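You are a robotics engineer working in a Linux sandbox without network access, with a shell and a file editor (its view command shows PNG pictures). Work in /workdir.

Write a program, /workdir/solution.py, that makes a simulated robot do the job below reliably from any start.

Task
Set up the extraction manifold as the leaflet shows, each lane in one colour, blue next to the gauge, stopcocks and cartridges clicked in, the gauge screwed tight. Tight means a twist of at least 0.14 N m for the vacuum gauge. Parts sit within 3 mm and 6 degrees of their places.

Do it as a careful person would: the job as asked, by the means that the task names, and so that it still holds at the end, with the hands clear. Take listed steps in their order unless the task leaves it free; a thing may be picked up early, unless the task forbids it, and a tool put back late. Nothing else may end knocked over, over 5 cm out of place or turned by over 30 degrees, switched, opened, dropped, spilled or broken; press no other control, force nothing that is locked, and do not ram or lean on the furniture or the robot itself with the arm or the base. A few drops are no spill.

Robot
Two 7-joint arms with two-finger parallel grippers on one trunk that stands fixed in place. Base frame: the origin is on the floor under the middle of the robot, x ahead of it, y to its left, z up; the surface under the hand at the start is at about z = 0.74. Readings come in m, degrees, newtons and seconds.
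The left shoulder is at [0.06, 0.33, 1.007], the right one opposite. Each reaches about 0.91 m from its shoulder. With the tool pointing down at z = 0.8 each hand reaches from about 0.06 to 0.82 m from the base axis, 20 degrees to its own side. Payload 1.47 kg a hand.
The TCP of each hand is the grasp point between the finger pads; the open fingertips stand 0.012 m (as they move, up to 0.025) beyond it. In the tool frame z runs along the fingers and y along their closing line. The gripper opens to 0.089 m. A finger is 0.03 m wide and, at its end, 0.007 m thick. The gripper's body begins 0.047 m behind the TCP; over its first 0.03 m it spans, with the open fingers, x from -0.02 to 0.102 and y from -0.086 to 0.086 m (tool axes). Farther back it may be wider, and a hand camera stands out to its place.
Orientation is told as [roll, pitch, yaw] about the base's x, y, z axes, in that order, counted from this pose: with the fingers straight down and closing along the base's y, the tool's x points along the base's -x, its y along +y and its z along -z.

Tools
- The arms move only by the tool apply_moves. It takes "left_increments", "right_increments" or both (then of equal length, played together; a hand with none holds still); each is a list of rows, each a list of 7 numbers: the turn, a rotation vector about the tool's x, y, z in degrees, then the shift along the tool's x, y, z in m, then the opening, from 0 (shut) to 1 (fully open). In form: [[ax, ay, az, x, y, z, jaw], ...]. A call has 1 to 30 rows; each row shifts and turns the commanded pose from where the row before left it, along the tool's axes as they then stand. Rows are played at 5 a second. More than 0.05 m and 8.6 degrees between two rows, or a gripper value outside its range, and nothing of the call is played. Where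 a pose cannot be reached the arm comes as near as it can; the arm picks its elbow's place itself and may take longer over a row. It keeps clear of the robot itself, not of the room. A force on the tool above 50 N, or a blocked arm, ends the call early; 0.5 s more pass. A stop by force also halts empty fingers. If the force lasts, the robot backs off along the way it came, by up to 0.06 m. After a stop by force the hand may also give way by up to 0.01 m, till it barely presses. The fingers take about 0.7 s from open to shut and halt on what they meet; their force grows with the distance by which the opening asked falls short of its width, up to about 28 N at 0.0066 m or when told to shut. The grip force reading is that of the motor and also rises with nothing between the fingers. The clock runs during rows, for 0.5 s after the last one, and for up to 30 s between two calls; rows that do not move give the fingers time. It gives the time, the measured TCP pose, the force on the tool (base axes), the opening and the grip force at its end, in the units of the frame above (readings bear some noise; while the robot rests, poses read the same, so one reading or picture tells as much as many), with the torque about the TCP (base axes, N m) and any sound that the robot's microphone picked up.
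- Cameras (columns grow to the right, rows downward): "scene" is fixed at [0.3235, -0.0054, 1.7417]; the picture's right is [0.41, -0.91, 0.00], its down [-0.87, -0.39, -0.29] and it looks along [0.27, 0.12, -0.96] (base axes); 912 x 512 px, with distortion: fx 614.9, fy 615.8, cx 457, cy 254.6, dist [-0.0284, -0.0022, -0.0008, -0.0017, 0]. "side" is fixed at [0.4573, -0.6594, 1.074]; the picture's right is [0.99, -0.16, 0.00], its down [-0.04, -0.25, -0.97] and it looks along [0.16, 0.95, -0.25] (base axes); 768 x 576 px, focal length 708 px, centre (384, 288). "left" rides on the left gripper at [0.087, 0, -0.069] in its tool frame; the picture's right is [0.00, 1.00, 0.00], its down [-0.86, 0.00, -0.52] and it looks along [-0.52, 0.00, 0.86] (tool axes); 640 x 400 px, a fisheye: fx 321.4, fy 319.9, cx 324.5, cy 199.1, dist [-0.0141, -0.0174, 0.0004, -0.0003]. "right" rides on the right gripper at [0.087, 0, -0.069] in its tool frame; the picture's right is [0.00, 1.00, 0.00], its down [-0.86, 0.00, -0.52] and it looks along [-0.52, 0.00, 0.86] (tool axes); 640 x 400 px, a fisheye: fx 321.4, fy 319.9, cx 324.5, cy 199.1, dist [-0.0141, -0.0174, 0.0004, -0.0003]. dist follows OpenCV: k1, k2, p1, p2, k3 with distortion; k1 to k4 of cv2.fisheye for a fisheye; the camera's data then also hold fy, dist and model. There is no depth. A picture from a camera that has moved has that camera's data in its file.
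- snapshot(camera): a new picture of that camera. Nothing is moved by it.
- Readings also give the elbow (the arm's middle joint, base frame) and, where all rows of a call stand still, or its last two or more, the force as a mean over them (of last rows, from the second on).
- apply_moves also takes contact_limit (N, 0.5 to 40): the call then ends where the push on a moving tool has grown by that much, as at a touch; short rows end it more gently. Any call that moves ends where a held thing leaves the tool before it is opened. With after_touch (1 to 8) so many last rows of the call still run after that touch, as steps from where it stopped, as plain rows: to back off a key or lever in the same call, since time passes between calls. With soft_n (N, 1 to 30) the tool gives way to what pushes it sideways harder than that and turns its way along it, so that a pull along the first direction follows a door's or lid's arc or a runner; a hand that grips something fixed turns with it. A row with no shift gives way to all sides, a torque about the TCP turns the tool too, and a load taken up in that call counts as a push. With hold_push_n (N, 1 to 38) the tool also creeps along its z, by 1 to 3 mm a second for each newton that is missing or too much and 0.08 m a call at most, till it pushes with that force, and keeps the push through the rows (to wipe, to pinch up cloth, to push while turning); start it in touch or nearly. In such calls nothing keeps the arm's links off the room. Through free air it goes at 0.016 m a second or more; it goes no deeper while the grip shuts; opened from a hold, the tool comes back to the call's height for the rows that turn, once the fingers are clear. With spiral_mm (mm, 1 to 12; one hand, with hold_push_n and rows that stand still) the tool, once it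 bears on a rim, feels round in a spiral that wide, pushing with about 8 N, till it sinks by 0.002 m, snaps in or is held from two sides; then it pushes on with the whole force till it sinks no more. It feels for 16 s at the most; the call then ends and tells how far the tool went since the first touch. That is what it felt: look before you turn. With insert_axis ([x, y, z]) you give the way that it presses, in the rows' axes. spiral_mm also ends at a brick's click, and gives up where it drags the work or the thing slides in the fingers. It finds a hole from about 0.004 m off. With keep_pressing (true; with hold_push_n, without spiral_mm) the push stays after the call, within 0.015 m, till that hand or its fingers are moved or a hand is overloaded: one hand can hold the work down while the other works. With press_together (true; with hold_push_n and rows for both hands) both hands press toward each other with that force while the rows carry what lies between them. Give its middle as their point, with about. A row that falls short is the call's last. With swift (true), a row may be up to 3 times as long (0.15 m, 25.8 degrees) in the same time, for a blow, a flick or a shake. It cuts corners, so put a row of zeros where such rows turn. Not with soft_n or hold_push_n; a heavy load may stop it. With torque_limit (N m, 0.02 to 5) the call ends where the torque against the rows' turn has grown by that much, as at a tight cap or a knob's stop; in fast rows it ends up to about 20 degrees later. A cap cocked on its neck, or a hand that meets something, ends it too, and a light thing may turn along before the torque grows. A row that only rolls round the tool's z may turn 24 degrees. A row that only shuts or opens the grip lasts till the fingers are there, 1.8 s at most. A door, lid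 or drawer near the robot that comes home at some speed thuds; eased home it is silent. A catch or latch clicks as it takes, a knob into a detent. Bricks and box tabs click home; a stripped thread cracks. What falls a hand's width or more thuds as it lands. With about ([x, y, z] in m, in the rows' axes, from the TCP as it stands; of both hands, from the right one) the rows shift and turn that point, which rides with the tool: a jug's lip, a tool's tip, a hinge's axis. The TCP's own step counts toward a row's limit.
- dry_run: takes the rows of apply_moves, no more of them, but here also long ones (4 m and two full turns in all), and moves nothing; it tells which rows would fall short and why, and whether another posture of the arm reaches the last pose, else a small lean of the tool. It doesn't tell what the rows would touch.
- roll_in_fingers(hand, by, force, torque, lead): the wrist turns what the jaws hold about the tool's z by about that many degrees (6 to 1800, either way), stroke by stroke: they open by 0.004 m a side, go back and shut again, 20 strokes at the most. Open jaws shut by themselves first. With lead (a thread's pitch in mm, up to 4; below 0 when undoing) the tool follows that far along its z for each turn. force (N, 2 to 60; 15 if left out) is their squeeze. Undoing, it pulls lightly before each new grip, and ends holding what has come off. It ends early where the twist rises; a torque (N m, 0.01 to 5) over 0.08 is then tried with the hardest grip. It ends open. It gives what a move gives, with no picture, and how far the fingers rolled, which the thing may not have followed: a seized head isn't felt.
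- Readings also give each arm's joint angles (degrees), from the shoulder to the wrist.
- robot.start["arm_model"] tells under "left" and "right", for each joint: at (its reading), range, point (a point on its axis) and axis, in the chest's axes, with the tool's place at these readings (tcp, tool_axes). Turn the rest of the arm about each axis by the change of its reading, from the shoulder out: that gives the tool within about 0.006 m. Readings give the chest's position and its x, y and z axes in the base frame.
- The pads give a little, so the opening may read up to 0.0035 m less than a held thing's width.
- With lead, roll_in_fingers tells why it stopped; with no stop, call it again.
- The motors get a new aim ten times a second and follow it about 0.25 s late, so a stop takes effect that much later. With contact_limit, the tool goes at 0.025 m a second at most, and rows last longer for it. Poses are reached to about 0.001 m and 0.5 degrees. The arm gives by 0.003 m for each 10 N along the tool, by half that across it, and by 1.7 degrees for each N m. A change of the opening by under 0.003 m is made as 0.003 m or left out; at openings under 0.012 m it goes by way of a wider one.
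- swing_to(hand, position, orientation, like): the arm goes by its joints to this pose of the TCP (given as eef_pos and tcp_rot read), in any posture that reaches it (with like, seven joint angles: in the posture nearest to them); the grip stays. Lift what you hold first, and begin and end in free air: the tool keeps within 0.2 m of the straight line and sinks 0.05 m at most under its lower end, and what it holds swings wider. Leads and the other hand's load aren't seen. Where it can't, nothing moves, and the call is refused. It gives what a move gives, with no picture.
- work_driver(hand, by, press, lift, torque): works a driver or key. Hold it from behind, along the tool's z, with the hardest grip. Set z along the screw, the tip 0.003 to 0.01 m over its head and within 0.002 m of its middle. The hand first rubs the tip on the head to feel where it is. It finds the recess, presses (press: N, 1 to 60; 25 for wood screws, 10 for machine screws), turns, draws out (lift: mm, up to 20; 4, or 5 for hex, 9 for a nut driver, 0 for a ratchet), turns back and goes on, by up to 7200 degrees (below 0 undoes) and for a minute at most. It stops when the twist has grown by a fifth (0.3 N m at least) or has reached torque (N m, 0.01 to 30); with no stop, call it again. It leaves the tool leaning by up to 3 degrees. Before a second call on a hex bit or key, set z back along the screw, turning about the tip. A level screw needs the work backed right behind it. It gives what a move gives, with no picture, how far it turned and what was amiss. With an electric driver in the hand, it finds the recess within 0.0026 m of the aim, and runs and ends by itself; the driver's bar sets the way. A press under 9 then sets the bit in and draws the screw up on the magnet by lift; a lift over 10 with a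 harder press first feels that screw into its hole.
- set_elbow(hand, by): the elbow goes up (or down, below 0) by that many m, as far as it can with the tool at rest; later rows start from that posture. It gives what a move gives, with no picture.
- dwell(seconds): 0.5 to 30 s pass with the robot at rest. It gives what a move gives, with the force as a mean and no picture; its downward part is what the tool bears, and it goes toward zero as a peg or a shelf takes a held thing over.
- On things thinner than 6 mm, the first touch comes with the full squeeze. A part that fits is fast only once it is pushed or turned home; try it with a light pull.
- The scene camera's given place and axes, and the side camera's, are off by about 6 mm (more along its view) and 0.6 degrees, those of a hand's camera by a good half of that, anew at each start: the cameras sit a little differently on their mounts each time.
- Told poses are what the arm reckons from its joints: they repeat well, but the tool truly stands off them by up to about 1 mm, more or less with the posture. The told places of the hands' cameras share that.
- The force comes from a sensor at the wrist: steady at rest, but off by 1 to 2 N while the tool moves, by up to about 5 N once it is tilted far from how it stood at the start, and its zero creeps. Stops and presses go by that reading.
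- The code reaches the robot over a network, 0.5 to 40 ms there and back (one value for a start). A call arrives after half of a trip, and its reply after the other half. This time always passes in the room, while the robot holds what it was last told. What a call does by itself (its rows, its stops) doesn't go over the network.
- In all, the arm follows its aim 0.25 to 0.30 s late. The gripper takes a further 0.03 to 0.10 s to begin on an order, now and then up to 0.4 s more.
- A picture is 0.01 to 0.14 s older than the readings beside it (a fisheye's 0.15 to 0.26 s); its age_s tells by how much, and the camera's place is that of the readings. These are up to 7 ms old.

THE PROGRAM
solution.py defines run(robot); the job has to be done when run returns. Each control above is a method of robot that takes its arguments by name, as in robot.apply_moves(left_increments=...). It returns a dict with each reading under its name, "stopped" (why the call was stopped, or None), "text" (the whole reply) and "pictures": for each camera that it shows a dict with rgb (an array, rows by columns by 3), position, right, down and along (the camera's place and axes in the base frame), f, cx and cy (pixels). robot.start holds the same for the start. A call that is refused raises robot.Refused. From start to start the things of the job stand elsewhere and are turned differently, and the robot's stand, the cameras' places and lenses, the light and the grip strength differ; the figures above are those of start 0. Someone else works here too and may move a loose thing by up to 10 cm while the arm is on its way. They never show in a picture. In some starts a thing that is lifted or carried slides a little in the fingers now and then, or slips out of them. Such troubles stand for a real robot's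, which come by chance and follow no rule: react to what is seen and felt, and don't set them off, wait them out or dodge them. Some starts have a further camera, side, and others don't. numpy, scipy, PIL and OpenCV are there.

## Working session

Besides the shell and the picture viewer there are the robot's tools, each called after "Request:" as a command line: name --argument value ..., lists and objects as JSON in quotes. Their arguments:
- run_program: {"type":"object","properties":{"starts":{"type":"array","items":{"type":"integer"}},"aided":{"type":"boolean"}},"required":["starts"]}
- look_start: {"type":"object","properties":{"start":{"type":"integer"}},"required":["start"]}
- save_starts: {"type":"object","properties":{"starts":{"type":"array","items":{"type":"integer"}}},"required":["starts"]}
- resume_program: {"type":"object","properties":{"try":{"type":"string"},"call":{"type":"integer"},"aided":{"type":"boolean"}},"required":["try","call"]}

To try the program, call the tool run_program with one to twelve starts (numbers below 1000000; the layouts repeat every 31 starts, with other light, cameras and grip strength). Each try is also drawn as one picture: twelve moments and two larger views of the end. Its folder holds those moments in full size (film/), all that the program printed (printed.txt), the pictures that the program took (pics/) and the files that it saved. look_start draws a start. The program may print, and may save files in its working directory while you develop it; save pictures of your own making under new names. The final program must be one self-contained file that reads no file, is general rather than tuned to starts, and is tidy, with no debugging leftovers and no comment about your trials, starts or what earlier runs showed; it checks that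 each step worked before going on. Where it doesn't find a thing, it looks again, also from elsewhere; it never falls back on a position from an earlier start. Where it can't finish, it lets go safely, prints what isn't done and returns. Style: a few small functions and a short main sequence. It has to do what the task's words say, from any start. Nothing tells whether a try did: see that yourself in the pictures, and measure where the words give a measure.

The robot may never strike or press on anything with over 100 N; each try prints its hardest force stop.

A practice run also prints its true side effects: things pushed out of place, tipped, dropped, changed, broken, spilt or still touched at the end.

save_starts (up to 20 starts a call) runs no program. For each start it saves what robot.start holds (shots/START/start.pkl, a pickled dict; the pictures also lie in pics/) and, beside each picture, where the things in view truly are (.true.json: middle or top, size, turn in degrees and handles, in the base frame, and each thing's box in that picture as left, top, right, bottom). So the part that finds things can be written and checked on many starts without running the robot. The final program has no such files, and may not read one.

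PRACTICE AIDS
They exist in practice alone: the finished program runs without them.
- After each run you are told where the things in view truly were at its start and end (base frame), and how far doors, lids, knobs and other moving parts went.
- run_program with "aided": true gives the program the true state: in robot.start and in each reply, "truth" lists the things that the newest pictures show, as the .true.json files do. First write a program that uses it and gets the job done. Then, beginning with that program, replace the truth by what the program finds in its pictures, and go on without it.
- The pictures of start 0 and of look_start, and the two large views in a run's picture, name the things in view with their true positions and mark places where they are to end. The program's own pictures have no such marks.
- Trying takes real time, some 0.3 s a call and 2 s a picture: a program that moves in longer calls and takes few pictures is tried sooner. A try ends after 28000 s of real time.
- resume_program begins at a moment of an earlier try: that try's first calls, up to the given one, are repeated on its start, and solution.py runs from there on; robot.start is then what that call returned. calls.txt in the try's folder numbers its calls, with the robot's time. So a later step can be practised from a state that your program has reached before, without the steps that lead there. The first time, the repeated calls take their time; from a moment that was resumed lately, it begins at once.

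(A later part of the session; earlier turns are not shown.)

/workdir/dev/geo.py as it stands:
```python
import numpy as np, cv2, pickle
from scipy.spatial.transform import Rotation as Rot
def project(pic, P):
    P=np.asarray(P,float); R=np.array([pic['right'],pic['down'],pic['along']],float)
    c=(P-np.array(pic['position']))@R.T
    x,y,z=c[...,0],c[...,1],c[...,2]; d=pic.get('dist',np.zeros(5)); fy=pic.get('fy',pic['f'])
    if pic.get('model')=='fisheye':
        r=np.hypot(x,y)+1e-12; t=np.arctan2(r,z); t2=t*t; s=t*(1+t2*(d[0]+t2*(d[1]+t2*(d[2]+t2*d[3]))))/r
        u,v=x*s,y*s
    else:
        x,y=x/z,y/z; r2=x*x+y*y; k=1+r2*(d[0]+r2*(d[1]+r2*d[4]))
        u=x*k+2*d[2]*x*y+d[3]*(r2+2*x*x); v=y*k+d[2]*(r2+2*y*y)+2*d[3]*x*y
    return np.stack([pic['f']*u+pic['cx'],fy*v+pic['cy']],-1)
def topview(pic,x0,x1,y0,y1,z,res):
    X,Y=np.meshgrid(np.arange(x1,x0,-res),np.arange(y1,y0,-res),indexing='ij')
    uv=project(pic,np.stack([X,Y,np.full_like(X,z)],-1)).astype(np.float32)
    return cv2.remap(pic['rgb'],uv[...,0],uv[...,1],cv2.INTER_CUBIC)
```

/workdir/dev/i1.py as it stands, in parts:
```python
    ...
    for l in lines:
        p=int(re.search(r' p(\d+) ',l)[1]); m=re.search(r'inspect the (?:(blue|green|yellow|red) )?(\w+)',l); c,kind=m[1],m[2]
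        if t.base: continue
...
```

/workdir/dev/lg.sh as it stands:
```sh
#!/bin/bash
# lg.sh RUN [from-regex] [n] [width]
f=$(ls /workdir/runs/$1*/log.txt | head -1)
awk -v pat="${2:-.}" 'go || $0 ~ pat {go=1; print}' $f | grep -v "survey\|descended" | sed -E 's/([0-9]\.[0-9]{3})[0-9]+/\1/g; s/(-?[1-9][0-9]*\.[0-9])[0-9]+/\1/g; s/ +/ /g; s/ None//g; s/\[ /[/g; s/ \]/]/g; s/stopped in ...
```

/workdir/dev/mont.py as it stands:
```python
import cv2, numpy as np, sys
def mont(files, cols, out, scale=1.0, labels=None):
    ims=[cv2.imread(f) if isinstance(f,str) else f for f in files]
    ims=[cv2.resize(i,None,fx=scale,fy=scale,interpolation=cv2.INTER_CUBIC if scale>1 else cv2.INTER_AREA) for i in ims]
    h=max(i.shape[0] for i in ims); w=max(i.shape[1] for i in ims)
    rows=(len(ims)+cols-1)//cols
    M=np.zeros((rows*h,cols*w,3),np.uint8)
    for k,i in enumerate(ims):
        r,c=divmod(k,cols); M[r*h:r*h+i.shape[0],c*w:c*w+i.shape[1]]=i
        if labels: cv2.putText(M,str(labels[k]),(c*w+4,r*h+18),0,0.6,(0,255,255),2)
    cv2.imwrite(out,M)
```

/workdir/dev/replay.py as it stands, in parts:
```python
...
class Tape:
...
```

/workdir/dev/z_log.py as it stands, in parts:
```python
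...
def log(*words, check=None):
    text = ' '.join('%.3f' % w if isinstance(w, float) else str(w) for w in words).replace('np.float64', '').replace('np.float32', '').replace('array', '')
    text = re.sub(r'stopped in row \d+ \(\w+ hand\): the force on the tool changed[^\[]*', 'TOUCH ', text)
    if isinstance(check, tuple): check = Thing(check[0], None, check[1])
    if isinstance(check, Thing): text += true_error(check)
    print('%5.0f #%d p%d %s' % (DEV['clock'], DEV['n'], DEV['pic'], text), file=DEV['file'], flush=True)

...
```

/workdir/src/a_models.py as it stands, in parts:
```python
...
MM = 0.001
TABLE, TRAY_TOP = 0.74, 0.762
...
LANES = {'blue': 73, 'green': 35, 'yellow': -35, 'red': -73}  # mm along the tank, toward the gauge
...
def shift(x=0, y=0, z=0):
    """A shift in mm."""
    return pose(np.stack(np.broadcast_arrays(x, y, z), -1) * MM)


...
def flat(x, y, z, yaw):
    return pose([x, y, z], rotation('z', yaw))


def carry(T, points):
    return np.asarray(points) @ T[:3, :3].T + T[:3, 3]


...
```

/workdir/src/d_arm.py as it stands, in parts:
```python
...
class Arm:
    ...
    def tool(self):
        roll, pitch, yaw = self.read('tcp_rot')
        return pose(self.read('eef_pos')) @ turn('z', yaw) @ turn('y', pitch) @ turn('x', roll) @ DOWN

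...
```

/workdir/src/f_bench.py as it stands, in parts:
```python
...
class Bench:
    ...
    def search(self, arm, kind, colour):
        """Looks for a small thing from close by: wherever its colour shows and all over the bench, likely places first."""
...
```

```bash
cd /workdir; sed -n '/^def shaded/,$p' src/c_find.py; sed -n 1,179p src/b_vision.py
```

```text
def shaded(solids):
    return [('body', points) for _, points in solids]


def find_handle(view, stopcock, under=(), floor=0.0):
    """Where a stopcock's handle points. If it stands, brightness tells that best: colour fades next to the white."""
    def solids(twist):
        return moved(stopcock.pose, replace(stopcock, twist=twist).solids + list(under))

    def shades(twist):
        (_, knob), (_, lever) = moved(stopcock.pose @ turn('z', twist), HANDLE)
        return shaded(s for s in solids(twist) if s[0] in LANES) + [('flank', knob), ('flank', lever), ('lit', lever[1::2])]

    def weight(drawing, step):
        return match(view, drawing, np.eye(4), 1.2 * MM, step * MM, floor).weight

    if stopcock.lying:
        return max((80, 180, 280), key=lambda twist: weight(solids(twist), 0.3))
    twists = np.arange(-10, 361, 10)
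    if under:  # before the white lid, it takes the colours to tell on which side it is
        twists = max(range(0, 360, 20), key=lambda twist: weight(solids(twist), 0.8)) + np.arange(-40, 41, 10)
    weights = [weight(shades(twist), 0.3) for twist in twists]
    k = 1 + np.argmax(weights[1:-1])
    return twists[k] + 10 * summit(weights[k - 1:k + 2])


def find_parts(view, wanted, spots, supports, step):
    """The small parts at coloured spots. Each one found is taken out of the picture, so that those it touches show."""
    parts = []
    for colour, kinds in wanted.items():
        tried = []
        while fresh := [p for p in spots(colour) if all(apart(p, q) > 3 * MM for q in tried)]:
            tried.append(fresh[0])
            part = find_part(view, colour, kinds, fresh[0], supports, step)
            if part.score > 0.4:
                if part.kind == 'stopcock' and step < MM:
                    floor = level_under(part.middle, supports)
                    part.twist = find_handle(view, part, floor=floor)
                    score, part.pose, _ = match(view, part.solids, part.pose, 1.2 * MM, 0.3 * MM, floor)
                    part.score = max(part.score, score)
                parts.append(part)
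                view.erase(colour, moved(part.pose, part.solids))
    return parts


# ---------------------------------------------------------------- seeing

Match = namedtuple('Match', 'score pose weight')  # how well a drawing fits (up to 1), where, and how much it explains


class View:
    """One picture and the pose of its camera (x to the right, y down, z along the view)."""

    def __init__(self, picture, camera):
        self.picture, self.camera, self.eye, self.layers, self.patches = picture, camera, camera[:3, 3], {}, {}
        rgb = picture['rgb'].astype(np.float32)
        bench = cv2.remap(rgb, self.grid((0.3, -0.45), (50, 90), TABLE, 0.01), None, cv2.INTER_NEAREST)
        lit = bench[bench.min(-1) > 45]
        tint = np.median(lit, 0) if len(lit) else 140
        self.rgb = cv2.GaussianBlur(rgb * 140 / tint, (0, 0), 0.6)  # the bench comes out a neutral grey

    def pixels(self, points):
        pic, k = self.picture, self.picture['dist']
        x, y, z = np.moveaxis((points - self.eye) @ self.camera[:3, :3], -1, 0)
        if pic['model'] == 'fisheye':
            r = np.hypot(x, y) + 1e-9
            t = np.arctan2(r, z)
            gain = t * np.polyval([*k[3::-1], 1], np.minimum(t, 1.3) ** 2) / r
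            u, v = x * gain, y * gain
        else:
            x, y = x / z, y / z
            rr = x * x + y * y
            gain = np.polyval([k[4], k[1], k[0], 1], rr)
            u = x * gain + 2 * k[2] * x * y + k[3] * (rr + 2 * x * x)
            v = y * gain + 2 * k[3] * x * y + k[2] * (rr + 2 * y * y)
        return np.stack([pic['f'] * u + pic['cx'], pic['fy'] * v + pic['cy']], -1)

    def shows(self, points):
        where = self.pixels(points)
        return np.all((where > 5) & (where < np.subtract(self.rgb.shape[1::-1], 5)))

    def onto(self, points, z):
        """Where the rays through these points meet the level z."""
        ray = np.asarray(points) - self.eye
        return self.eye + ray * (z - self.eye[2]) / np.minimum(ray[..., 2:], -0.01)

    def layer(self, name):
        """How much each pixel looks like a paint, from 0 to 1; 'tone' and 'shade' are its brightness."""
        if name not in self.layers:
            top = self.rgb.max(-1)
            if name == 'tone':
                layer = np.log(self.rgb.mean(-1) + 8) / 0.3
            elif name == 'shade':
                layer = np.log(self.rgb.min(-1) + 8) / 10
            elif name == 'slate':
                blue = cv2.GaussianBlur(self.rgb @ np.float32([-0.7, -0.3, 1]) / (top + 20), (0, 0), 1)
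                layer = np.clip((blue - 0.025) / 0.035, 0, 1) * (top > 30)
            elif name == 'dark':
                layer = (top < 80) & (top > 0)
            elif name == 'paper':
                layer = cv2.GaussianBlur(self.rgb @ np.float32([1, -1, 0]) / (top + 20), (0, 0), 2) > 0.07
            elif name == 'white':  # against the green of the bench it comes out reddish
                red = cv2.GaussianBlur(self.rgb @ np.float32([1, -1, 0]) / (top + 20), (0, 0), 0.7)
                layer = np.clip(np.minimum(red - 0.02, 0.22 - red) / 0.04, 0, 1)
                layer = cv2.morphologyEx(layer, cv2.MORPH_CLOSE, np.ones((9, 9)))
            else:
                hue, strength = HUES[name]
                off = np.abs(wrap(cv2.cvtColor(self.rgb, cv2.COLOR_RGB2HSV)[..., 0] - hue))
                saturation = (top - self.rgb.min(-1)) / (top + 20) / strength
                layer = np.clip((saturation - 0.3) / 0.35, 0, 1) * np.clip(((40 if name == 'green' else 22) - off) / 8, 0, 1)
            self.layers[name] = layer.astype(np.float32)
        return self.layers[name]

    def erase(self, name, solids):
        """Takes solids that are accounted for out of a layer."""
        for _, points in solids:
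            outline = cv2.convexHull(np.int32(self.pixels(points)))
            cv2.fillConvexPoly(self.layer(name), outline, 0)
            cv2.polylines(self.layer(name), [outline], True, 0, 3)
        self.patches.pop(name, None)

    def grid(self, corner, size, z, step):
        """The pixels of a grid on the level z, whose columns run along x and rows along y."""
        x, y = np.meshgrid(corner[0] + step * np.arange(size[0]), corner[1] + step * np.arange(size[1]))
        return self.pixels(np.stack([x, y, np.full_like(x, z)], -1)).astype(np.float32)

    def from_above(self, names, *grid):
        where = self.grid(*grid)
        return [cv2.remap(self.layer(name), where, None, cv2.INTER_LINEAR) for name in names]

    def bench(self):
        return self.grid(CORNER, (560, 840), TRAY_TOP, 1.5 * MM)

    def spots(self, colour, z, least=20, most=1700):
        """The middles of the patches of a colour (of so many mm²), taken to lie on the level z."""
        if colour not in self.patches:
            mask = cv2.remap(self.layer(colour), self.bench, None, cv2.INTER_LINEAR) > 0.3
            _, _, stats, middles = cv2.connectedComponentsWithStats(mask.astype(np.uint8))
            self.patches[colour] = sorted(zip(1.5 ** 2 * stats[1:, 4], map(tuple, CORNER + 1.5 * MM * middles[1:])))
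        return [self.onto([*m, TRAY_TOP], z) for area, m in self.patches[colour][::-1] if least < area < most]


def edges(image):
    return np.tanh((cv2.GaussianBlur(image, (0, 0), 1) - cv2.GaussianBlur(image, (0, 0), 4)) / 0.15)


def summit(values):
    """Where a parabola through three values has its top, counted from the middle one."""
    a, b, c = values
    return np.clip(0.5 * (a - c) / min(a - 2 * b + c, -1e-9), -1, 1)


def match(view, solids, T, reach, step, floor=0.0):
    """Slides a drawing of the solids, cut off at the floor, over the picture to where it fits best."""
    placed = [(paint, np.maximum(points, [-9, -9, floor])) for paint, points in moved(T, solids) if paint]
    placed.sort(key=lambda solid: -norm(solid[1].mean(0) - view.eye))
    z = np.mean([points[:, 2].mean() for _, points in placed])
    outlines = [(paint, view.onto(points, z)[:, :2]) for paint, points in placed]
    extent = np.vstack([outline for _, outline in outlines])
    corner = extent.min(0) - 8 * step
    size = np.minimum(np.ptp(extent, axis=0) / step + 17, 600).astype(int)
    names = sorted({'tone' if paint in TONES else 'shade' if paint in SHADES else paint for paint, _ in placed})
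    pad = int(reach / step) + 1
    fit, full = 0, 1e-9
    for name, patch in zip(names, view.from_above(names, corner - pad * step, size + 2 * pad, z, step)):
        drawing = np.zeros(size[::-1], np.float32)
        for paint, outline in outlines:
            value = {'tone': TONES, 'shade': SHADES}.get(name, {name: 1}).get(paint, 0)
            cv2.fillConvexPoly(drawing, cv2.convexHull(np.int32((outline - corner) / step * 16)), value, cv2.LINE_8, 4)
        drawing, weight = edges(drawing), 0.4 if name == 'tone' else 1
        fit = fit + weight * cv2.matchTemplate(edges(patch), drawing, cv2.TM_CCORR)
        full += weight * np.sum(drawing ** 2)
    row, col = np.add(np.unravel_index(fit[1:-1, 1:-1].argmax(), (2 * pad - 1,) * 2), 1)
    slide = np.array([col + summit(fit[row, col - 1:col + 2]), row + summit(fit[row - 1:row + 2, col])]) - pad
    weight = fit[row, col] / np.sqrt(full) * step / (view.eye[2] - z)
    return Match(fit[row, col] / full, pose([*slide * step, 0]) @ T, weight)


def best(matches):
    return max(matches, key=lambda m: m.score, default=Match(0, None, 0))


def swivel(view, solids, T, degrees, step, floor=0.0):
    """Improves a pose by turning it about the vertical, in steps that are halved from the given one."""
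    found = match(view, solids, T, 5 * step, step, floor)
    for angle in degrees / np.array([1, 2, 4, 8]):
        middle = pose(carry(found.pose, np.vstack([points for _, points in solids]).mean(0)))
        tries = middle @ turn('z', [-angle, angle]) @ inv(middle) @ found.pose
        found = best([found] + [match(view, solids, T, 3 * step, step, floor) for T in tries])
    return found


def sightings(view, marks, T, reach):
    """For each mark that is clearly seen: its middle on the thing, and its ray in the camera's frame."""
    seen = []
    for mark in marks:
        rough = match(view, mark, T, reach, 0.7 * MM)
        found = match(view, mark, rough.pose, 1.5 * MM, 0.4 * MM)
        middle = np.mean([points.mean(0) for _, points in mark], 0)
        if max(rough.score, found.score) > (0.3 if mark[0][0] == 'dark' else 0.4) and view.shows(carry(found.pose, middle)):
            ray = carry(inv(view.camera) @ found.pose, middle)
            seen.append((view, middle, ray / norm(ray)))
    return seen


def adjust(seen, T, height_doubt=0.5 * MM, mount_doubt=1e-4):
    """Fits a level thing's pose, and a correction of the camera's mount, to sightings of its marks.

    Returns both, and how many sightings agree with them."""
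    def unpack(x):
        return (shift(*x[:3]) @ T @ turn('z', x[3]),
                pose(x[4:7] * MM, Rotation.from_rotvec(x[7:], degrees=True).as_matrix()))

    def misses(x):
        thing, mount = unpack(x)
        points = [carry(inv(view.camera @ mount) @ thing, middle) for view, middle, _ in seen]
        return np.reshape([p / norm(p) - ray for p, (_, _, ray) in zip(points, seen)], (-1, 3)) / 0.002

    doubts = np.array([30, 30, height_doubt / MM, 10, *np.multiply([3, 3, 5, 0.4, 0.4, 0.4], mount_doubt)])
    x = least_squares(lambda x: np.r_[misses(x * doubts).ravel(), x], np.zeros(10), loss='soft_l1').x * doubts
    return *unpack(x), int(np.sum(norm(misses(x), axis=-1) < 6))
```

```bash
cd /workdir; grep -h -A0 "  handle\| handle \| turn \|FITTED the [a-z]* stopcock" runs/037_start119/log.txt | cut -c1-170; cat dev/z_log.py | head -90
```

```text
  523 #253 p42 handle -34.748 330.323 -34.649 [err [ 0.5 -0.3 -1. ] yaw 2.1]
  533 #258 p42 turn 180 -60.323 0.013 [err [ 0.5 -0.3 -1. ] yaw 2.1]
--
  544 #265 p43 handle 270.000 269.198 -90.149 [err [-0.5 -0.1 -1. ] yaw 0.9]
  550 #269 p43 turn 0 0.802 0.013 [err [-0.5 -0.1 -1. ] yaw 1.9]
--
  558 #275 p44 FITTED the green stopcock [err [-0.4 -0.1  0. ] yaw 1.9]
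--
  693 #353 p58 handle 165.031 157.294 165.131 [err [ 0.8  0.7 -1. ] yaw -2.0]
  699 #357 p58 turn 0 112.706 0.013 [err [ 0.8  0.7 -1. ] yaw -2.0]
--
  707 #363 p59 handle 270.000 277.688 -89.969 [err [ 0.1 -0.2 -1. ] yaw 0.4]
  713 #367 p59 turn 0 -7.688 0.013 [err [ 0.1 -0.2 -1. ] yaw 1.4 tilt 2]
--
  722 #374 p60 FITTED the yellow stopcock [err [-1.3 -0.3  0. ] yaw 2.7]
--
  748 #394 p63 handle 269.115 267.351 -90.898 [err [-0.3  0.3 -1. ] yaw -2.1]
  753 #398 p63 turn 0 2.649 0.013 [err [-0.3  0.3 -1. ] yaw -5.1 tilt 2]
--
  762 #405 p64 FITTED the blue stopcock [err [ 0.1 -0.   0. ] yaw -5.4]
--
  788 #425 p67 handle 268.551 268.911 -91.455 [err [-0.5 -0.2 -1. ] yaw -0.5]
  794 #429 p67 turn 0 1.089 0.013 [err [-0.5 -0.2 -1. ] yaw -0.5]
--
  802 #435 p68 FITTED the red stopcock [err [-0.1 -0.4  0. ] yaw -0.5]


# ---- development wrapper
import sys, pickle, time, traceback, os, re
np.set_printoptions(precision=3, suppress=True, linewidth=200)
NAMES = {'tube': 'collection tube', 'rack': 'tube rack', 'lid': 'manifold lid', 'tank': 'manifold tank', 'gauge': 'vacuum gauge'}
MID = {'tube': 34, 'stopcock': 8.5, 'cartridge': 29, 'rack': 38, 'lid': 28, 'gauge': 18, 'tank': 55}
DEV = {'file': None, 'robot': None, 'clock': 0, 'truth': {}, 'n': 0, 'tape': [], 'bench': None, 'pic': 0}

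def true_error(thing):
    t = DEV['truth'].get(((thing.colour + ' ') if thing.colour else '') + NAMES.get(thing.kind, thing.kind))
    if not t: return ''
    c = carry(thing.pose, [0.024 * (thing.kind == 'tank'), 0, MID[thing.kind] * MM])
    yaw = wrap(bearing(thing.pose[:3, 0]) + (thing.twist or 0) - t['yaw'] + 90 * (thing.kind == 'stopcock'))
    if thing.kind == 'stopcock' and thing.twist is not None: c = carry(thing.pose @ turn('z', thing.twist), [0.00335, 0, 0.0085])
    show = thing.kind in ('rack', 'lid', 'tank') or thing.kind == 'stopcock' and not thing.lying
    return ' [err %s%s%s]' % (((c - t['centre']) / MM).round(1), ' yaw %.1f' % yaw * show, ' tilt %s' % t['tilt'] * (t['tilt'] not in (0, 90)))

def log(*words, check=None):
    text = ' '.join('%.3f' % w if isinstance(w, float) else str(w) for w in words).replace('np.float64', '').replace('np.float32', '').replace('array', '')
    text = re.sub(r'stopped in row \d+ \(\w+ hand\): the force on the tool changed[^\[]*', 'TOUCH ', text)
    if isinstance(check, tuple): check = Thing(check[0], None, check[1])
    if isinstance(check, Thing): text += true_error(check)
    print('%5.0f #%d p%d %s' % (DEV['clock'], DEV['n'], DEV['pic'], text), file=DEV['file'], flush=True)

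class Taped:
    def __init__(self, robot): self._r, self.start, self.Refused = robot, robot.start, robot.Refused
    def __getattr__(self, name):
        def call(**kw):
            DEV['n'] += 1
            if DEV.get('drops') and name == 'swing_to' and (reply := drop_test(self._r, kw)): DEV['tape'].append((name, kw, reply)); return reply
            try: reply = getattr(self._r, name)(**kw)
            except self.Refused as e:
                DEV['tape'].append((name, kw, str(e))); log('REFUSED', name, e); raise
            DEV['tape'].append((name, kw, reply)); DEV['clock'] = reply.get('clock', DEV['clock'])
            if name == 'snapshot': DEV['pic'] += 1
            if reply.get('truth'): DEV['truth'].update({t['name']: t for t in reply['truth']})
            if 'hold_push_n' in kw or name == 'roll_in_fingers' or reply.get('stopped') and 'contact_limit' not in kw:
                log('   text:', [l for l in reply['text'].split('\n') if not l.startswith(('left', 'right', 'chest', 'clock'))])
            return reply
        return call

def drop_test(robot, kw):
    arm = getattr(DEV['bench'], kw['hand'])
    key = arm.load and (arm.load.kind, arm.load.colour)
    if key not in DEV['drops'] or 'insert' not in [f.name for f in traceback.extract_stack()]: return
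    skip, share = DEV['drops'][key]
    if skip > 0: DEV['drops'][key] = skip - 1, share; return
    del DEV['drops'][key]
    q = arm.read('joint angles'); q = q + share * (np.array(kw['like']) - q)
    spare = Arm(robot, arm.name); spare.swing(q, forward(arm.side, q[None])[0])
    way = (np.array(kw['position']) - spare.tool[:3, 3]) * [1, 1, 0]; d = (spare.tool[:3, :3].T @ (way / norm(way) * (0.03 if arm.load.kind in PARTS else 0.005))).tolist()
    robot.apply_moves(**{arm.name + '_increments': [[0, 0, 0, *d, jaw] for jaw in (0.6 if arm.load.kind == 'gauge' else 0.4,) * 3]}); spare.grip(0); spare.rest(5)
    log('TEST DROP', arm.load, spare.tool[:3, 3]); return spare.reply

def checkpoint(bench, steps):
    DEV['bench'] = bench
    if DEV.get('state'):
        import zlib, base64
        s = pickle.loads(zlib.decompress(base64.b64decode(DEV.pop('state'))))
        bench.tank, bench.tray = Thing('tank', None, s['tank']), Thing('tray', None, s['tray'])
        bench.loose, bench.fitted = [Thing(**t) for t in s['loose']], [Thing(**{**t, 'pose': seat(t['kind'], t['colour']), 'twist': HANDLES if t['kind'] == 'stopcock' else None}) for t in s['fitted']]
        bench.scene_error, bench.backdrop = s['err'], s['backdrop']
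        (bench.left.mount, bench.right.mount), (bench.left.gap, bench.right.gap) = s['mounts'], s['gaps']
        del steps[:len(steps) - s.get('left', 8)]; DEV['n'] = s.get('n', 189); DEV['resumed'] = s
    elif bench.tank and type(bench.robot._r).__name__ != 'Tape':
        b = bench
        pickle.dump(dict(tank=b.tank.pose, tray=b.tray.pose, loose=[vars(t) for t in b.loose], fitted=[vars(t) for t in b.fitted], err=b.scene_error,
                         mounts=(b.left.mount, b.right.mount), gaps=(b.left.gap, b.right.gap), backdrop=b.backdrop, left=len(steps), n=DEV['n']), open(f"state_{DEV['n']}.pkl", 'wb'))
    log('=====', steps[0][1])
    if len(steps) <= DEV.get('stop', 0): raise SystemError('dev stop')

main_run = run
def run(robot):
    DEV['file'] = open('log.txt', 'w'); t0 = time.process_time()
    try: main_run(Taped(robot))
    except Exception:
        log('CRASH', ' | '.join(f'{f.name}:{f.lineno}' for f in traceback.extract_tb(sys.exc_info()[2])), repr(sys.exc_info()[1])); print('CRASH', repr(sys.exc_info()[1])[:200])
    finally:
        log('END cpu', time.process_time() - t0)
        if type(robot).__name__ != 'Tape': pickle.dump((dict(robot.start), DEV['tape']), open('tape.pkl', 'wb')); pickle.dump(DEV.get('resumed'), open('resumed.pkl', 'wb'))
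```

```bash
cd /workdir; dev/lg.sh 037_start117 "===== the red cartridge" 40 190; echo; grep -n "TROUBLE" runs/037_start114/log.txt | cut -c1-150
```

```text
 868 #481 p69 ===== red cartridge
 872 #484 p70 hover red cartridge 0.743 False ((0.783), ([-0.267, 0.091, 0.]),) [err [0.3 0.8 0.]]
 872 #484 p70 plan right 0.300 direct 0.031 [1. -0. -0.] [-0. 0. -1.]
 877 #487 p70 gripped red cartridge 0.019 0.019 0.031
 879 #488 p70 lifted 0.017 [err [-0.2 -0.6 -0.7] tilt 2]
 884 #493 p71 measure cartridge 1 1 1 [-0.375 0.761 0.] [err [1.6 3.1 0.] yaw 0.5]
 892 #499 p71 lower [-0.159 -0.107 5.2] TOUCH [0.6 0.6 1.] [err [-0.8 0. -0.3] tilt 2]
 894 #500 p71 lower [0.441 0.193 5.1] TOUCH [0.9 1.4 1.5] [err [0.9 1.4 -1.4] tilt 1]
 894 #500 p71 lower [0.441 0.193 5.1] TOUCH [0.9 1.4 1.5] [err [0.9 1.4 -1.4] tilt 1]
 898 #503 p71 lower [-0.409 -0.392 4.6] TOUCH [0.6 1. 0.8] [err [1.4 1.8 -0.8] tilt 2]
 899 #504 p71 lower [1.1 0.408 4.0] TOUCH [0.1 1.5 1.8] [err [2.1 2.7 -1.4] tilt 5]
 902 #505 p71 press [0.408 -0.048 0.96] [-2.3 -1.3 19.] 
 907 #506 p71 press [0.408 -0.046 0.952] [-7.3 -4.1 32.7] 
 907 #506 p71 TROUBLE red cartridge does not hold fast 
 907 #506 p71 ===== red cartridge
 919 #512 p71 put down [0.198 0.513 -1.5] [err [-0.8 2.7 -9.] tilt 4]
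 932 #522 p73 inspect red cartridge 0.096 0.016 0.665 0.057 [-6.0 2.9 0.] [err [-224.5 45.1 141.5] tilt 88]
 934 #525 p74 inspect red stopcock 0.939 0.008 0.741 0.006 [4.9 4.0 0.] [err [2.8 1.2 0.] yaw -1.9]
 945 #532 p76 search [0.615 -0.09 0.771] red cartridge 0.69 [err [1.7 1.4 0.5] tilt 88]
 948 #535 p77 hover red cartridge 0.925 False ((0.647), ([0.031, -1.2, 0.]),) [err [1.9 0.3 0.5] tilt 88]
 948 #535 p77 plan right 0.388 direct 0.031 [0.8 -0.6 -0.] [-0. 0. -1.]
 954 #538 p77 gripped red cartridge 0.014 0.019 0.031
 956 #539 p77 lifted 0.014 [err [1.2 0.3 0.5] tilt 88]
 960 #544 p78 measure cartridge 1 1 1 [4.0 -1.5 -0.] [err [1.2 2.6 -0.] yaw 0.3]
 968 #550 p78 lower [0.584 0.232 4.1] TOUCH [0.7 1.5 1.8] [err [1.2 -0.1 -1.4] tilt 1]
 970 #551 p78 lower [0.584 0.032 4.0] TOUCH [0.4 1.3 1.8] [err [1.2 -0.4 -1.4] tilt 1]
 973 #552 p78 press [0.424 -0.059 0.918] TOUCH [0.7 1.1 1.4] 
 977 #553 p78 press [0.423 -0.06 0.911] [-0.6 -4.1 21.2] heard: snap
 985 #560 p79 inspect red cartridge 0.679 0.116 0.280 0.024 [-0.306 0.054 0.] [err [0.3 0.7 1.5]]
 985 #560 p79 FITTED red cartridge [err [0.3 0.7 1.5]]
 991 #564 p79 END cpu 84.2

139:  619 #308 p48 TROUBLE the yellow stopcock slipped out of the fingers 
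183:  810 #421 p62 TROUBLE the blue stopcock does not stand in its port 
```

```bash
cd /workdir; grep -h "measure\|calibrate" runs/037_start117/log.txt | cut -c1-170; grep -h "measure cartridge 1 1 1" runs/03[0367]*/log.txt | sed 's/.*\[err/[err/' | tr '\n' ' '
```

```text
   26 #14 p4 calibrate left 12 12 [-0.24  -0.341  8.625] [ 0.052 -0.011 -0.001] [err [-0.3 -1.1  0. ] yaw -0.5]
   26 #14 p4 calibrate left 12 12 [-0.566 -0.426  8.673] [0.048 0.076 0.06 ] [err [-0.3 -1.1  0. ] yaw -0.5]
   56 #29 p7 measure rack 5 5 5 [ 0.76   0.769 -1.992] [err [ 0.2 -0.8 -2. ] yaw -0.3]
   75 #41 p9 measure None 6 6 6 [-0.478  0.15  -0.516] [err [ 0.6 -1.6 -0.5] yaw -0.4]
   98 #54 p10 measure None 6 6 6 [ 1.932  0.363 -0.439] [err [-0.3 -1.7 -0.4] yaw -0.3]
  117 #66 p13 calibrate right 12 12 [ 0.146  1.165 -5.809] [0.071 0.161 0.088] [err [ 0.2  1.8 -0. ] yaw 0.0]
  117 #66 p13 calibrate right 12 12 [-0.266  1.442 -5.827] [0.146 0.262 0.16 ] [err [ 0.2  1.8 -0. ] yaw -0.0]
  150 #87 p18 measure tube 4 4 4 [ 2.253 -0.491  0.049] [err [0.  0.6 0. ] yaw -0.1]
  183 #107 p21 measure tube 3 3 3 [-0.202  0.252  0.024] [err [0.4 0.8 0. ] yaw -0.3]
  212 #129 p24 measure tube 2 2 2 [-0.275  0.028 -0.002] [err [-0.2  0.9 -0. ] yaw -0.1]
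  246 #151 p27 measure tube 1 1 1 [-0.2    0.387 -0.   ] [err [-0.7  1.  -0. ] yaw -0.2]
  284 #174 p30 measure lid 6 6 6 [-2.381  0.323 -0.804] [err [-0.6 -1.1 -0.8] yaw -0.6]
  313 #195 p33 measure gauge 6 6 6 [ 1.512  0.427 -0.971] [err [-0.9  0.8 -1. ] yaw 0.0]
  423 #216 p36 measure stopcock 4 4 4 [ 0.603  1.683 -0.034] [err [ 0.1  1.5 -0. ] yaw 0.1]
  536 #266 p43 measure stopcock 3 3 3 [0.349 1.922 0.154] [err [0.7 1.4 0.2] yaw 0.3]
  600 #312 p48 measure stopcock 2 2 2 [0.255 2.246 0.07 ] [err [0.8 2.8 0.1] yaw 0.2]
  703 #375 p57 measure stopcock 1 1 1 [ 3.703 -1.278 -0.   ] [err [ 0.3  2.3 -0. ] yaw 0.2]
  781 #420 p62 measure cartridge 3 3 4 [-0.176  1.157 -1.319] [err [ 1.2  1.7 -1.3] yaw 0.5]
  818 #446 p65 measure cartridge 2 2 3 [ 0.51  -0.479 -0.057] [err [ 1.2  3.2 -0.1] yaw 0.7]
  851 #469 p68 measure cartridge 2 2 2 [-1.355  1.664 -0.062] [err [ 1.4  3.  -0.1] yaw 0.6]
  884 #493 p71 measure cartridge 1 1 1 [-0.375  0.761  0.   ] [err [1.6 3.1 0. ] yaw 0.5]
  960 #544 p78 measure cartridge 1 1 1 [ 4.013 -1.501 -0.   ] [err [ 1.2  2.6 -0. ] yaw 0.3]
[err [ 0.3 -1.8  0. ] yaw -0.2] [err [1.2 1.4 0. ] yaw -0.7] [err [-0.7 -0.2 -0. ] yaw 0.2] [err [0.  1.4 0. ] yaw 0.2] [err [ 1.4 -0.7  0. ] yaw -0.4] [err [-0.8  2.9 -0. ] yaw 0.4] [err [ 1.2 -2.  -0. ] yaw 0.2] [err [ 0.4 -2.  -0. ] yaw -0.1] [err [-0.4 -0.7 -0. ] yaw 0.1] [err [ 0.5 -1.  -0. ] yaw 0.3] [err [-0.5  0.7  0. ] yaw 0.6] [err [ 1.7 -0.9  0. ] yaw 0.2] [err [-0.2 -0.6 -0. ] yaw -0.2] [err [-1.5 -0.6  0. ] yaw -0.0] [err [ 1.3 -2.  -0. ] yaw 0.2] [err [-0.2 -2.  -0. ] yaw -0.4] [err [ 0.6  0.4 -0. ] yaw -0.1] [err [ 1.   0.1 -0. ] yaw 0.3] [err [ 0.3 -2.  -0. ] yaw -0.3] [err [ 0.4 -1.4 -0. ] yaw 0.3] [err [ 1.1 -1.3 -0. ] yaw 0.3] [err [ 1.5  1.7 -0. ] yaw -0.0] [err [-2.3 -0.5 -0. ] yaw -0.4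] [err [ 0.2  2.6 -0. ] yaw 0.3] [err [0.1 2.1 0. ] yaw -0.3] [err [1.6 3.1 0. ] yaw 0.5] [err [ 1.2  2.6 -0. ] yaw 0.3] [err [ 0.4 -1.1 -0. ] yaw -0.7] [err [-1.2 -2.1 -0. ] yaw -0.1] 
```

```bash
cd /workdir/dev; cat meas3.py | head -40; cat meas.py | head -40
```

```text
from meas import *
ims=[]
def side(run,t,c,ur,vr,res=0.00015):
    pic,d=load(run,t); c=np.array(c(d) if callable(c) else c); n=c-pic['position']; n[2]=0; n/=np.linalg.norm(n)
    ims.append(ortho(pic,c,np.cross(n,UP),UP,ur,vr,res))
side('010','g_pre',[0.585,-0.252,0.78],(-0.03,0.03),(-0.03,0.05))
side('009_start12','s2_a',[0.693,-0.223,0.78],(-0.03,0.03),(-0.03,0.05))
side('009_start12','s2_c',[0.444,0.226,0.85],(-0.03,0.03),(-0.04,0.04))
pic,d=load('009_start12','s2_f'); ims.append(ortho(pic,[0.444,0.226,0.876],heading(0),heading(90),(-0.03,0.03),(-0.04,0.04),0.00015))
pic,d=load('010','gs_c'); ims.append(ortho(pic,[0.455+0.074,-0.065,0.857],heading(0),heading(90),(-0.03,0.03),(-0.04,0.04),0.00015))
for t in ('gs_c','g_out','lenheld'):
    pic,d=load('010',t); ims.append(ortho(pic,[0.4535,-0.0636,0.80],heading(-1),UP if t!='xx' else 0,(0.09,0.16),(-0.04,0.06),0.00018))
pic,d=load('010','g_out'); ims.append(ortho(pic,[0.4535,-0.0636,0.79],heading(-1),heading(89),(0.09,0.16),(-0.04,0.06),0.00018))
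pic,d=load('008_start5','rack1'); ims.append(ortho(pic,[0.504,0.232,0.78],heading(131),heading(221),(0.0,0.1),(-0.05,0.05),0.00025))
mont(ims,5,'view/a.png',1.0)
import pickle,sys,cv2,numpy as np,glob
sys.path.insert(0,'dev')
from mont import mont
from geo import project
from ik2 import heading,UP
def load(run,t):
    d=pickle.load(open(glob.glob(f'runs/{run}*/snap_{t}.pkl')[0],'rb')); return list(d['pictures'].values())[0],d
def ortho(pic,o,u,v,ur,vr,res,grid=0.005,gain=1.3):
    a=np.arange(*ur,res); b=np.arange(vr[1],vr[0],-res)
    P=np.array(o)+a[None,:,None]*u+b[:,None,None]*v; uv=project(pic,P).astype(np.float32)
    im=np.clip(cv2.remap(pic['rgb'],uv[...,0],uv[...,1],cv2.INTER_CUBIC)[...,::-1]*gain,0,255).astype(np.uint8)
    for g in np.arange(np.ceil(ur[0]/grid),ur[1]/grid):
        for h in np.arange(np.ceil(vr[0]/grid),vr[1]/grid):
            cv2.circle(im,(int((g*grid-ur[0])/res),int((vr[1]-h*grid)/res)),2 if g==0 or h==0 else 1,(255,0,255),-1)
    return im
if __name__=='__main__':
    ims=[]
    for t in ('ys0','ys2','ys3'):
        pic,d=load('010',t); ims.append(ortho(pic,[0.4,-0.2795,0.7465],heading(-2),heading(88),(-0.03,0.03),(-0.018,0.022),0.0001))
    pic,d=load('010','lenheld'); R=d['R']; c=d['p']+R@[0.0095,0,0.018]; n=c-pic['position']; n/=np.linalg.norm(n)
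    ims.append(ortho(pic,c,R[:,1],np.cross(R[:,1],n),(-0.03,0.03),(-0.018,0.022),0.0001))
    pic,d=load('010','gc0'); ims.append(ortho(pic,[0.535,-0.295,0.748],heading(-26),heading(64),(-0.045,0.045),(-0.03,0.03),0.00015))
    pic,d=load('010','y_out'); c=np.array([0.4905,-0.0645,0.856]); n=c-pic['position']; n[2]=0; n/=np.linalg.norm(n)
    ims.append(ortho(pic,c,np.cross(n,UP),UP,(-0.03,0.03),(-0.01,0.03),0.0001))
    mont(ims,3,'view/a.png',1.0)
```

```bash
cd /workdir/dev; cat > m4.py <<'E'
from replay import *
rows=[]
for d in sorted(sum([glob.glob(f'/workdir/runs/{p}*') for p in ('030','031','033','036','037')],[])):
    run=os.path.basename(d); t=Tape(run); T={}; truths=[]
    for n,k,r in t.tape:
        if not isinstance(r,str): T={**T,**{x['name']:x for x in r.get('truth',[])}}
        truths.append(T)
    colour=None
    for line in open(d+'/log.txt'):
        if m:=re.search(r'===== the (\w+) (\w+)',line): colour=m[1]
        if m:=re.search(r'#(\d+) p\d+ measure (stopcock|cartridge|tube) (\d) (\d) (\d).*\[err \[(.*?)\] yaw (\S+?)[\] ]',line):
            n=int(m[1]); T=truths[n-1-t.base]; e=np.array(m[6].split(),float)*MM; tk=T['manifold tank']; yaw=tk['yaw']+float(m[7])
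            c=np.array(tk['centre'])+e; P=flat(*c[:2],TABLE,yaw)@shift(-24)
            seatp=carry(P,[LANES[colour]*MM,0,0])
            lid=T['manifold lid' if m[2]!='tube' else 'tube rack']; L=flat(*lid['centre'][:2],TABLE,lid['yaw']); true=carry(L,[LANES[colour]*MM,0,0])
            a=Arm(t,'right'); name,k,r=t.tape[n-1-t.base]; a=Arm(t,k['camera']); a.reply=[x for nm,_,x in t.tape[:n-1-t.base] if nm!='snapshot' and not isinstance(x,str)][-1]
            fwd=a.tool[:3,0]*[1,1,0]; fwd/=norm(fwd); err=(seatp-true)/MM
            side=np.sign(fwd@P[:3,1])
            rows.append((run,m[2],colour,int(m[3]),k['camera'],side,err@fwd,err@np.cross([0,0,1],fwd),np.degrees(np.arcsin(a.tool[2,0])),*err[:2]))
pickle.dump(rows,open('/tmp/m4.pkl','wb'))
for kind in ('tube','stopcock','cartridge'):
    for side in (-1,1):
        for n in (1,2,3,4):
            R=np.array([r[6:] for r in rows if r[1]==kind and r[5]==side and r[3]==n])
            if len(R): print(kind,side,n,len(R),'mean',R.mean(0).round(1),'sd',R.std(0).round(1),'max',np.abs(R).max(0).round(1)[:2])
E
python3 m4.py
```

```text
tube -1 1 7 mean [ 0.1 -0.  -0.  -0.2 -0.2] sd [0.4 0.5 0.1 0.4 0.4] max [0.9 1. ]
tube -1 2 15 mean [-0.1 -0.3  0.  -0.1 -0. ] sd [0.6 0.5 0.1 0.6 0.5] max [1.2 1. ]
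tube -1 3 16 mean [-0.2 -0.2  0.   0.  -0.4] sd [0.7 0.7 0.1 0.7 0.7] max [1.5 2.1]
tube -1 4 29 mean [-0.1  0.1 -0.  -0.   0.1] sd [0.8 0.6 0.1 0.8 0.6] max [2.  1.6]
tube 1 1 26 mean [-0.  -0.1  0.  -0.2 -0. ] sd [0.8 0.5 0.1 0.7 0.6] max [1.9 1.3]
tube 1 2 18 mean [-0.2 -0.2 -0.  -0.2  0. ] sd [0.5 0.5 0.1 0.5 0.5] max [1.3 0.9]
tube 1 3 17 mean [ 0.1 -0.2  0.  -0.  -0. ] sd [0.6 0.4 0.1 0.6 0.5] max [1.3 0.9]
tube 1 4 4 mean [ 0.2  0.1  0.   0.2 -0.4] sd [0.9 0.6 0.1 0.7 0.7] max [1.2 0.8]
stopcock -1 1 20 mean [-0.1  0.   0.   0.1  0.3] sd [ 0.8  0.6 10.5  0.7  0.6] max [1.4 1.3]
stopcock -1 2 16 mean [-0.2  0.2  0.6  0.3  0. ] sd [0.4 0.5 5.5 0.4 0.6] max [1.1 1.8]
stopcock -1 3 8 mean [ 0.  -0.4  1.3 -0.1  0.3] sd [0.5 0.3 3.3 0.5 0.3] max [0.7 0.8]
stopcock -1 4 14 mean [-0.3 -0.2  0.7  0.1 -0.1] sd [0.6 0.5 2.6 0.7 0.5] max [1.8 0.9]
stopcock 1 1 12 mean [-0.2 -0.2 -2.4  0.  -0.2] sd [0.5 0.7 6.  0.5 0.7] max [1.1 1.7]
stopcock 1 2 17 mean [ 0.3 -0.1  2.9  0.1 -0.1] sd [0.7 0.5 8.2 0.7 0.6] max [1.4 0.9]
stopcock 1 3 24 mean [-0.1 -0.2  1.3 -0.1 -0.1] sd [0.5 0.5 4.4 0.5 0.6] max [1.2 1.4]
stopcock 1 4 18 mean [ 0.1 -0.3  1.1  0.1  0.1] sd [0.5 0.6 4.5 0.5 0.6] max [1.3 1.5]
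cartridge -1 1 13 mean [0.4 0.4 4.6 0.1 0.2] sd [ 0.5  0.5 10.8  0.7  0.6] max [1.5 1.6]
cartridge -1 2 19 mean [ 0.4  0.3  4.2 -0.2  0.1] sd [0.7 0.5 8.8 0.7 0.5] max [1.4 1.3]
cartridge -1 3 14 mean [ 0.2  0.1  2.9 -0.3 -0.1] sd [0.5 0.4 8.  0.4 0.4] max [1.  0.7]
cartridge -1 4 13 mean [ 0.2 -0.2  4.6 -0.2  0.1] sd [ 0.5  0.3 10.8  0.4  0.4] max [1.2 0.7]
cartridge 1 1 18 mean [ 0.1 -0.5  1.1  0.  -0.2] sd [0.6 0.4 4.5 0.5 0.7] max [1.2 1.1]
cartridge 1 2 17 mean [ 0.2 -0.4  0.   0.  -0.2] sd [0.6 0.5 0.1 0.6 0.6] max [1.1 1.3]
cartridge 1 3 16 mean [ 0.2 -0.1  0.1  0.2 -0.1] sd [0.6 0.6 0.1 0.6 0.7] max [1.6 1.5]
cartridge 1 4 15 mean [ 0.2 -0.   2.   0.1 -0.3] sd [0.6 0.6 5.4 0.6 0.6] max [1.2 1.3]
```

```bash
cd /workdir; ls -d runs/0{27,28,29,30,31,33,37}* | wc -l; grep -h "TROUBLE" runs/0{27,28,29,30,31,33,37}*/log.txt | sed -E 's/.*TROUBLE //; s/(blue|green|yellow|red) //; s/ +$//' | sort | uniq -c | sort -rn; grep -h "END cpu" runs/0{33,37}*/log.txt | awk '{print $1}' | tr '\n' ' '
```

```text
37
     26 the tube slipped out of the fingers
     24 the stopcock slipped out of the fingers
     21 the stopcock could not be picked up
     16 the tube is not to be found
     12 the cartridge slipped out of the fingers
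      9 the rack slipped out of the fingers
      8 the lid slipped out of the fingers
      8 the fingers met something on their way to the stopcock
      6 the fingers met something on their way to the cartridge
      6 the cartridge could not be picked up
      5 the tube could not be picked up
      3 the rack has slid in the fingers
      2 the left arm refused a move: it found no way there; nothing moved
      2 the fingers missed the tube
      1 the tube does not go into its seat
      1 the stopcock is not in its place
      1 the stopcock does not stand in its port
      1 the right arm refused a move: it found no way there; nothing moved
      1 the manifold is not to be seen clearly
      1 the left arm was stopped on its way: stopped (left hand): the held thing left the tool; the commanded pose is now the measuone
      1 the handle of the stopcock could not be turned
      1 the gauge is not in its place
      1 the fingers missed the stopcock
      1 the fingers missed the lid
      1 the fingers missed the cartridge
      1 the cartridge is not in its place
      1 the cartridge does not hold fast
895 766 868 985 903 882 1003 898 772 1180 853 980 991 1202 1006 876 
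```

```bash
cd /workdir; sed -n 168,186p runs/037_start114/log.txt | cut -c1-330; grep -h "text:.*spiral\|text:.*felt\|text:.*sank" runs/0{30,31,33,36,37}*/log.txt | cut -c1-260 | head -30
```

```text
  753 #387 p58 FITTED the yellow stopcock [err [-1.   0.3  0. ] yaw -1.4]
  753 #387 p58 ===== the blue stopcock
  764 #393 p59 hover the blue stopcock 4.697 False ((0.7142232), ([-0.484, -2.296,  0.   ]), 80) [err [1.1 0.3 0.9]]
  764 #393 p59 plan right 4.248 direct 0.032 [ 1. -0. -0.] [-0.  0. -1.]
  769 #395 p59 descended [ 0.468  0.404 -0.197] TOUCH 
  771 #396 p59 gripped the blue stopcock 0.021 0.020 0.032
  773 #397 p59 lifted 0.021 [err [ 0.8  0.7 -0.3]]
  779 #401 p60 measure stopcock 2 2 2 [-0.293  0.896  0.039] [err [ 0.7 -1.5  0. ] yaw 0.3]
  787 #407 p60   lower [ 0.315 -0.199  7.148] TOUCH [ 0.  -0.1 -1.1]  [err [-1.4  1.3  0.2] yaw 67.4]
  788 #408 p60   lower [ 0.315 -0.199  7.148] TOUCH [-0.1  0.3 -1.1]  [err [-1.4  1.3  0.2] yaw 67.4]
  792 #409 p60    text: ['the right tool went since the first touch: [0.0002, -0.0027, -0.0071]', 'stopped in row 2 (right hand): it sank and bears again, or is held from two sides; the commanded pose is now the measured one']
  792 #409 p60   lower [ 0.615 -3.199  0.048] stopped in row 2 (right hand): it sank and bears again, or is held from two sides; the commanded pose is now the measured one [-0.1  0.2 -1.5]  [err [-1.2  1.4  0.3] yaw 67.5]
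  805 #417 p61 inspect the blue stopcock 0.5082768 0.007 1.0595526 0.012 [-0.452  0.117  0.   ] [err [ 1.8 18.7 12. ] yaw -11.5]
  805 #417 p61 handle -19.824 74.256 -19.623 [err [ 6.3 20.6 12. ] yaw 82.6]
  810 #421 p62 inspect the blue stopcock 0.39433417 0.006 0.866454 0.010 [0.616 1.177 0.   ] [err [ 7.  22.1 12. ] yaw 88.7]
  810 #421 p62 TROUBLE the blue stopcock does not stand in its port 
  810 #421 p62 ===== the blue stopcock
  818 #426 p63 survey the blue stopcock@[ 0.382 -0.1    0.746] the green cartridge@[ 0.693 -0.198  0.749] the red stopcock@[ 0.641 -0.022  0.746] the red cartridge@[ 0.623 -0.112  0.793] tank 0.87 tray 0.92 [err [3.8 1.  0. ] yaw 0.6]
  825 #430 p64 inspect the blue stopcock 0.4142429 0.006 0.94978184 0.011 [-3.488 -1.519  0.   ] [err [ 6.7 21.8 12. ] yaw 89.0]
  508 #274 p44    text: ['the right tool went since the first touch: [-0.0011, -0.0011, -0.0053]', 'heard: snap', 'stopped in row 2 (right hand): it sank and bears again, or is held from two sides; the commanded pose is now the measured one']
  628 #333 p50    text: ['the right tool went since the first touch: [0.0006, -0.0007, -0.0059]', 'stopped in row 2 (right hand): it sank and bears again, or is held from two sides; the commanded pose is now the measured one']
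  692 #383 p58    text: ['the right tool went since the first touch: [-0.0009, -0.0011, -0.0054]', 'heard: snap', 'stopped in row 2 (right hand): it sank and bears again, or is held from two sides; the commanded pose is now the measured one']
 1526 #794 p126    text: ['the right tool went since the first touch: [-0.0019, 0.0009, -0.0074]', 'heard: snap', 'stopped in row 2 (right hand): it sank and bears again, or is held from two sides; the commanded pose is now the measured one']
  502 #270 p43    text: ['the right tool went since the first touch: [-0.0011, -0.001, -0.0049]', 'heard: snap', 'stopped in row 2 (right hand): it sank and bears again, or is held from two sides; the commanded pose is now the measured one']
  461 #230 p39    text: ['the right tool went since the first touch: [-0.0016, -0.001, -0.0055]', 'heard: snap', 'stopped in row 2 (right hand): it sank and bears again, or is held from two sides; the commanded pose is now the measured one']
  681 #367 p58    text: ['the right tool went since the first touch: [-0.0015, -0.0009, -0.0056]', 'heard: snap', 'stopped in row 2 (right hand): it sank and bears again, or is held from two sides; the commanded pose is now the measured one']
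  703 #349 p59    text: ['the right tool went since the first touch: [-0.0025, 0.0029, -0.0062]', 'stopped in row 2 (right hand): it sank and bears again, or is held from two sides; the commanded pose is now the measured one']
  792 #411 p61    text: ['the right tool went since the first touch: [-0.0028, 0.0022, -0.0061]', 'stopped in row 2 (right hand): it sank and bears again, or is held from two sides; the commanded pose is now the measured one']
  843 #437 p61    text: ['the right tool went since the first touch: [-0.0037, 0.0025, -0.0049]', 'stopped in row 2 (right hand): it sank and bears again, or is held from two sides; the commanded pose is now the measured one']
  753 #435 p64    text: ['the right tool went since the first touch: [-0.0028, -0.0016, -0.0031]', 'heard: pop', 'stopped in row 2 (right hand): it sank and bears again, or is held from two sides; the commanded pose is now the measured one']
  792 #409 p60    text: ['the right tool went since the first touch: [0.0002, -0.0027, -0.0071]', 'stopped in row 2 (right hand): it sank and bears again, or is held from two sides; the commanded pose is now the measured one']
  433 #219 p35    text: ['the right tool went since the first touch: [-0.0026, -0.0026, -0.0058]', 'stopped in row 2 (right hand): it sank and bears again, or is held from two sides; the commanded pose is now the measured one']
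  786 #421 p63    text: ['the right tool went since the first touch: [-0.0038, 0.0011, -0.0075]', 'stopped in row 2 (right hand): it sank and bears again, or is held from two sides; the commanded pose is now the measured one']
```

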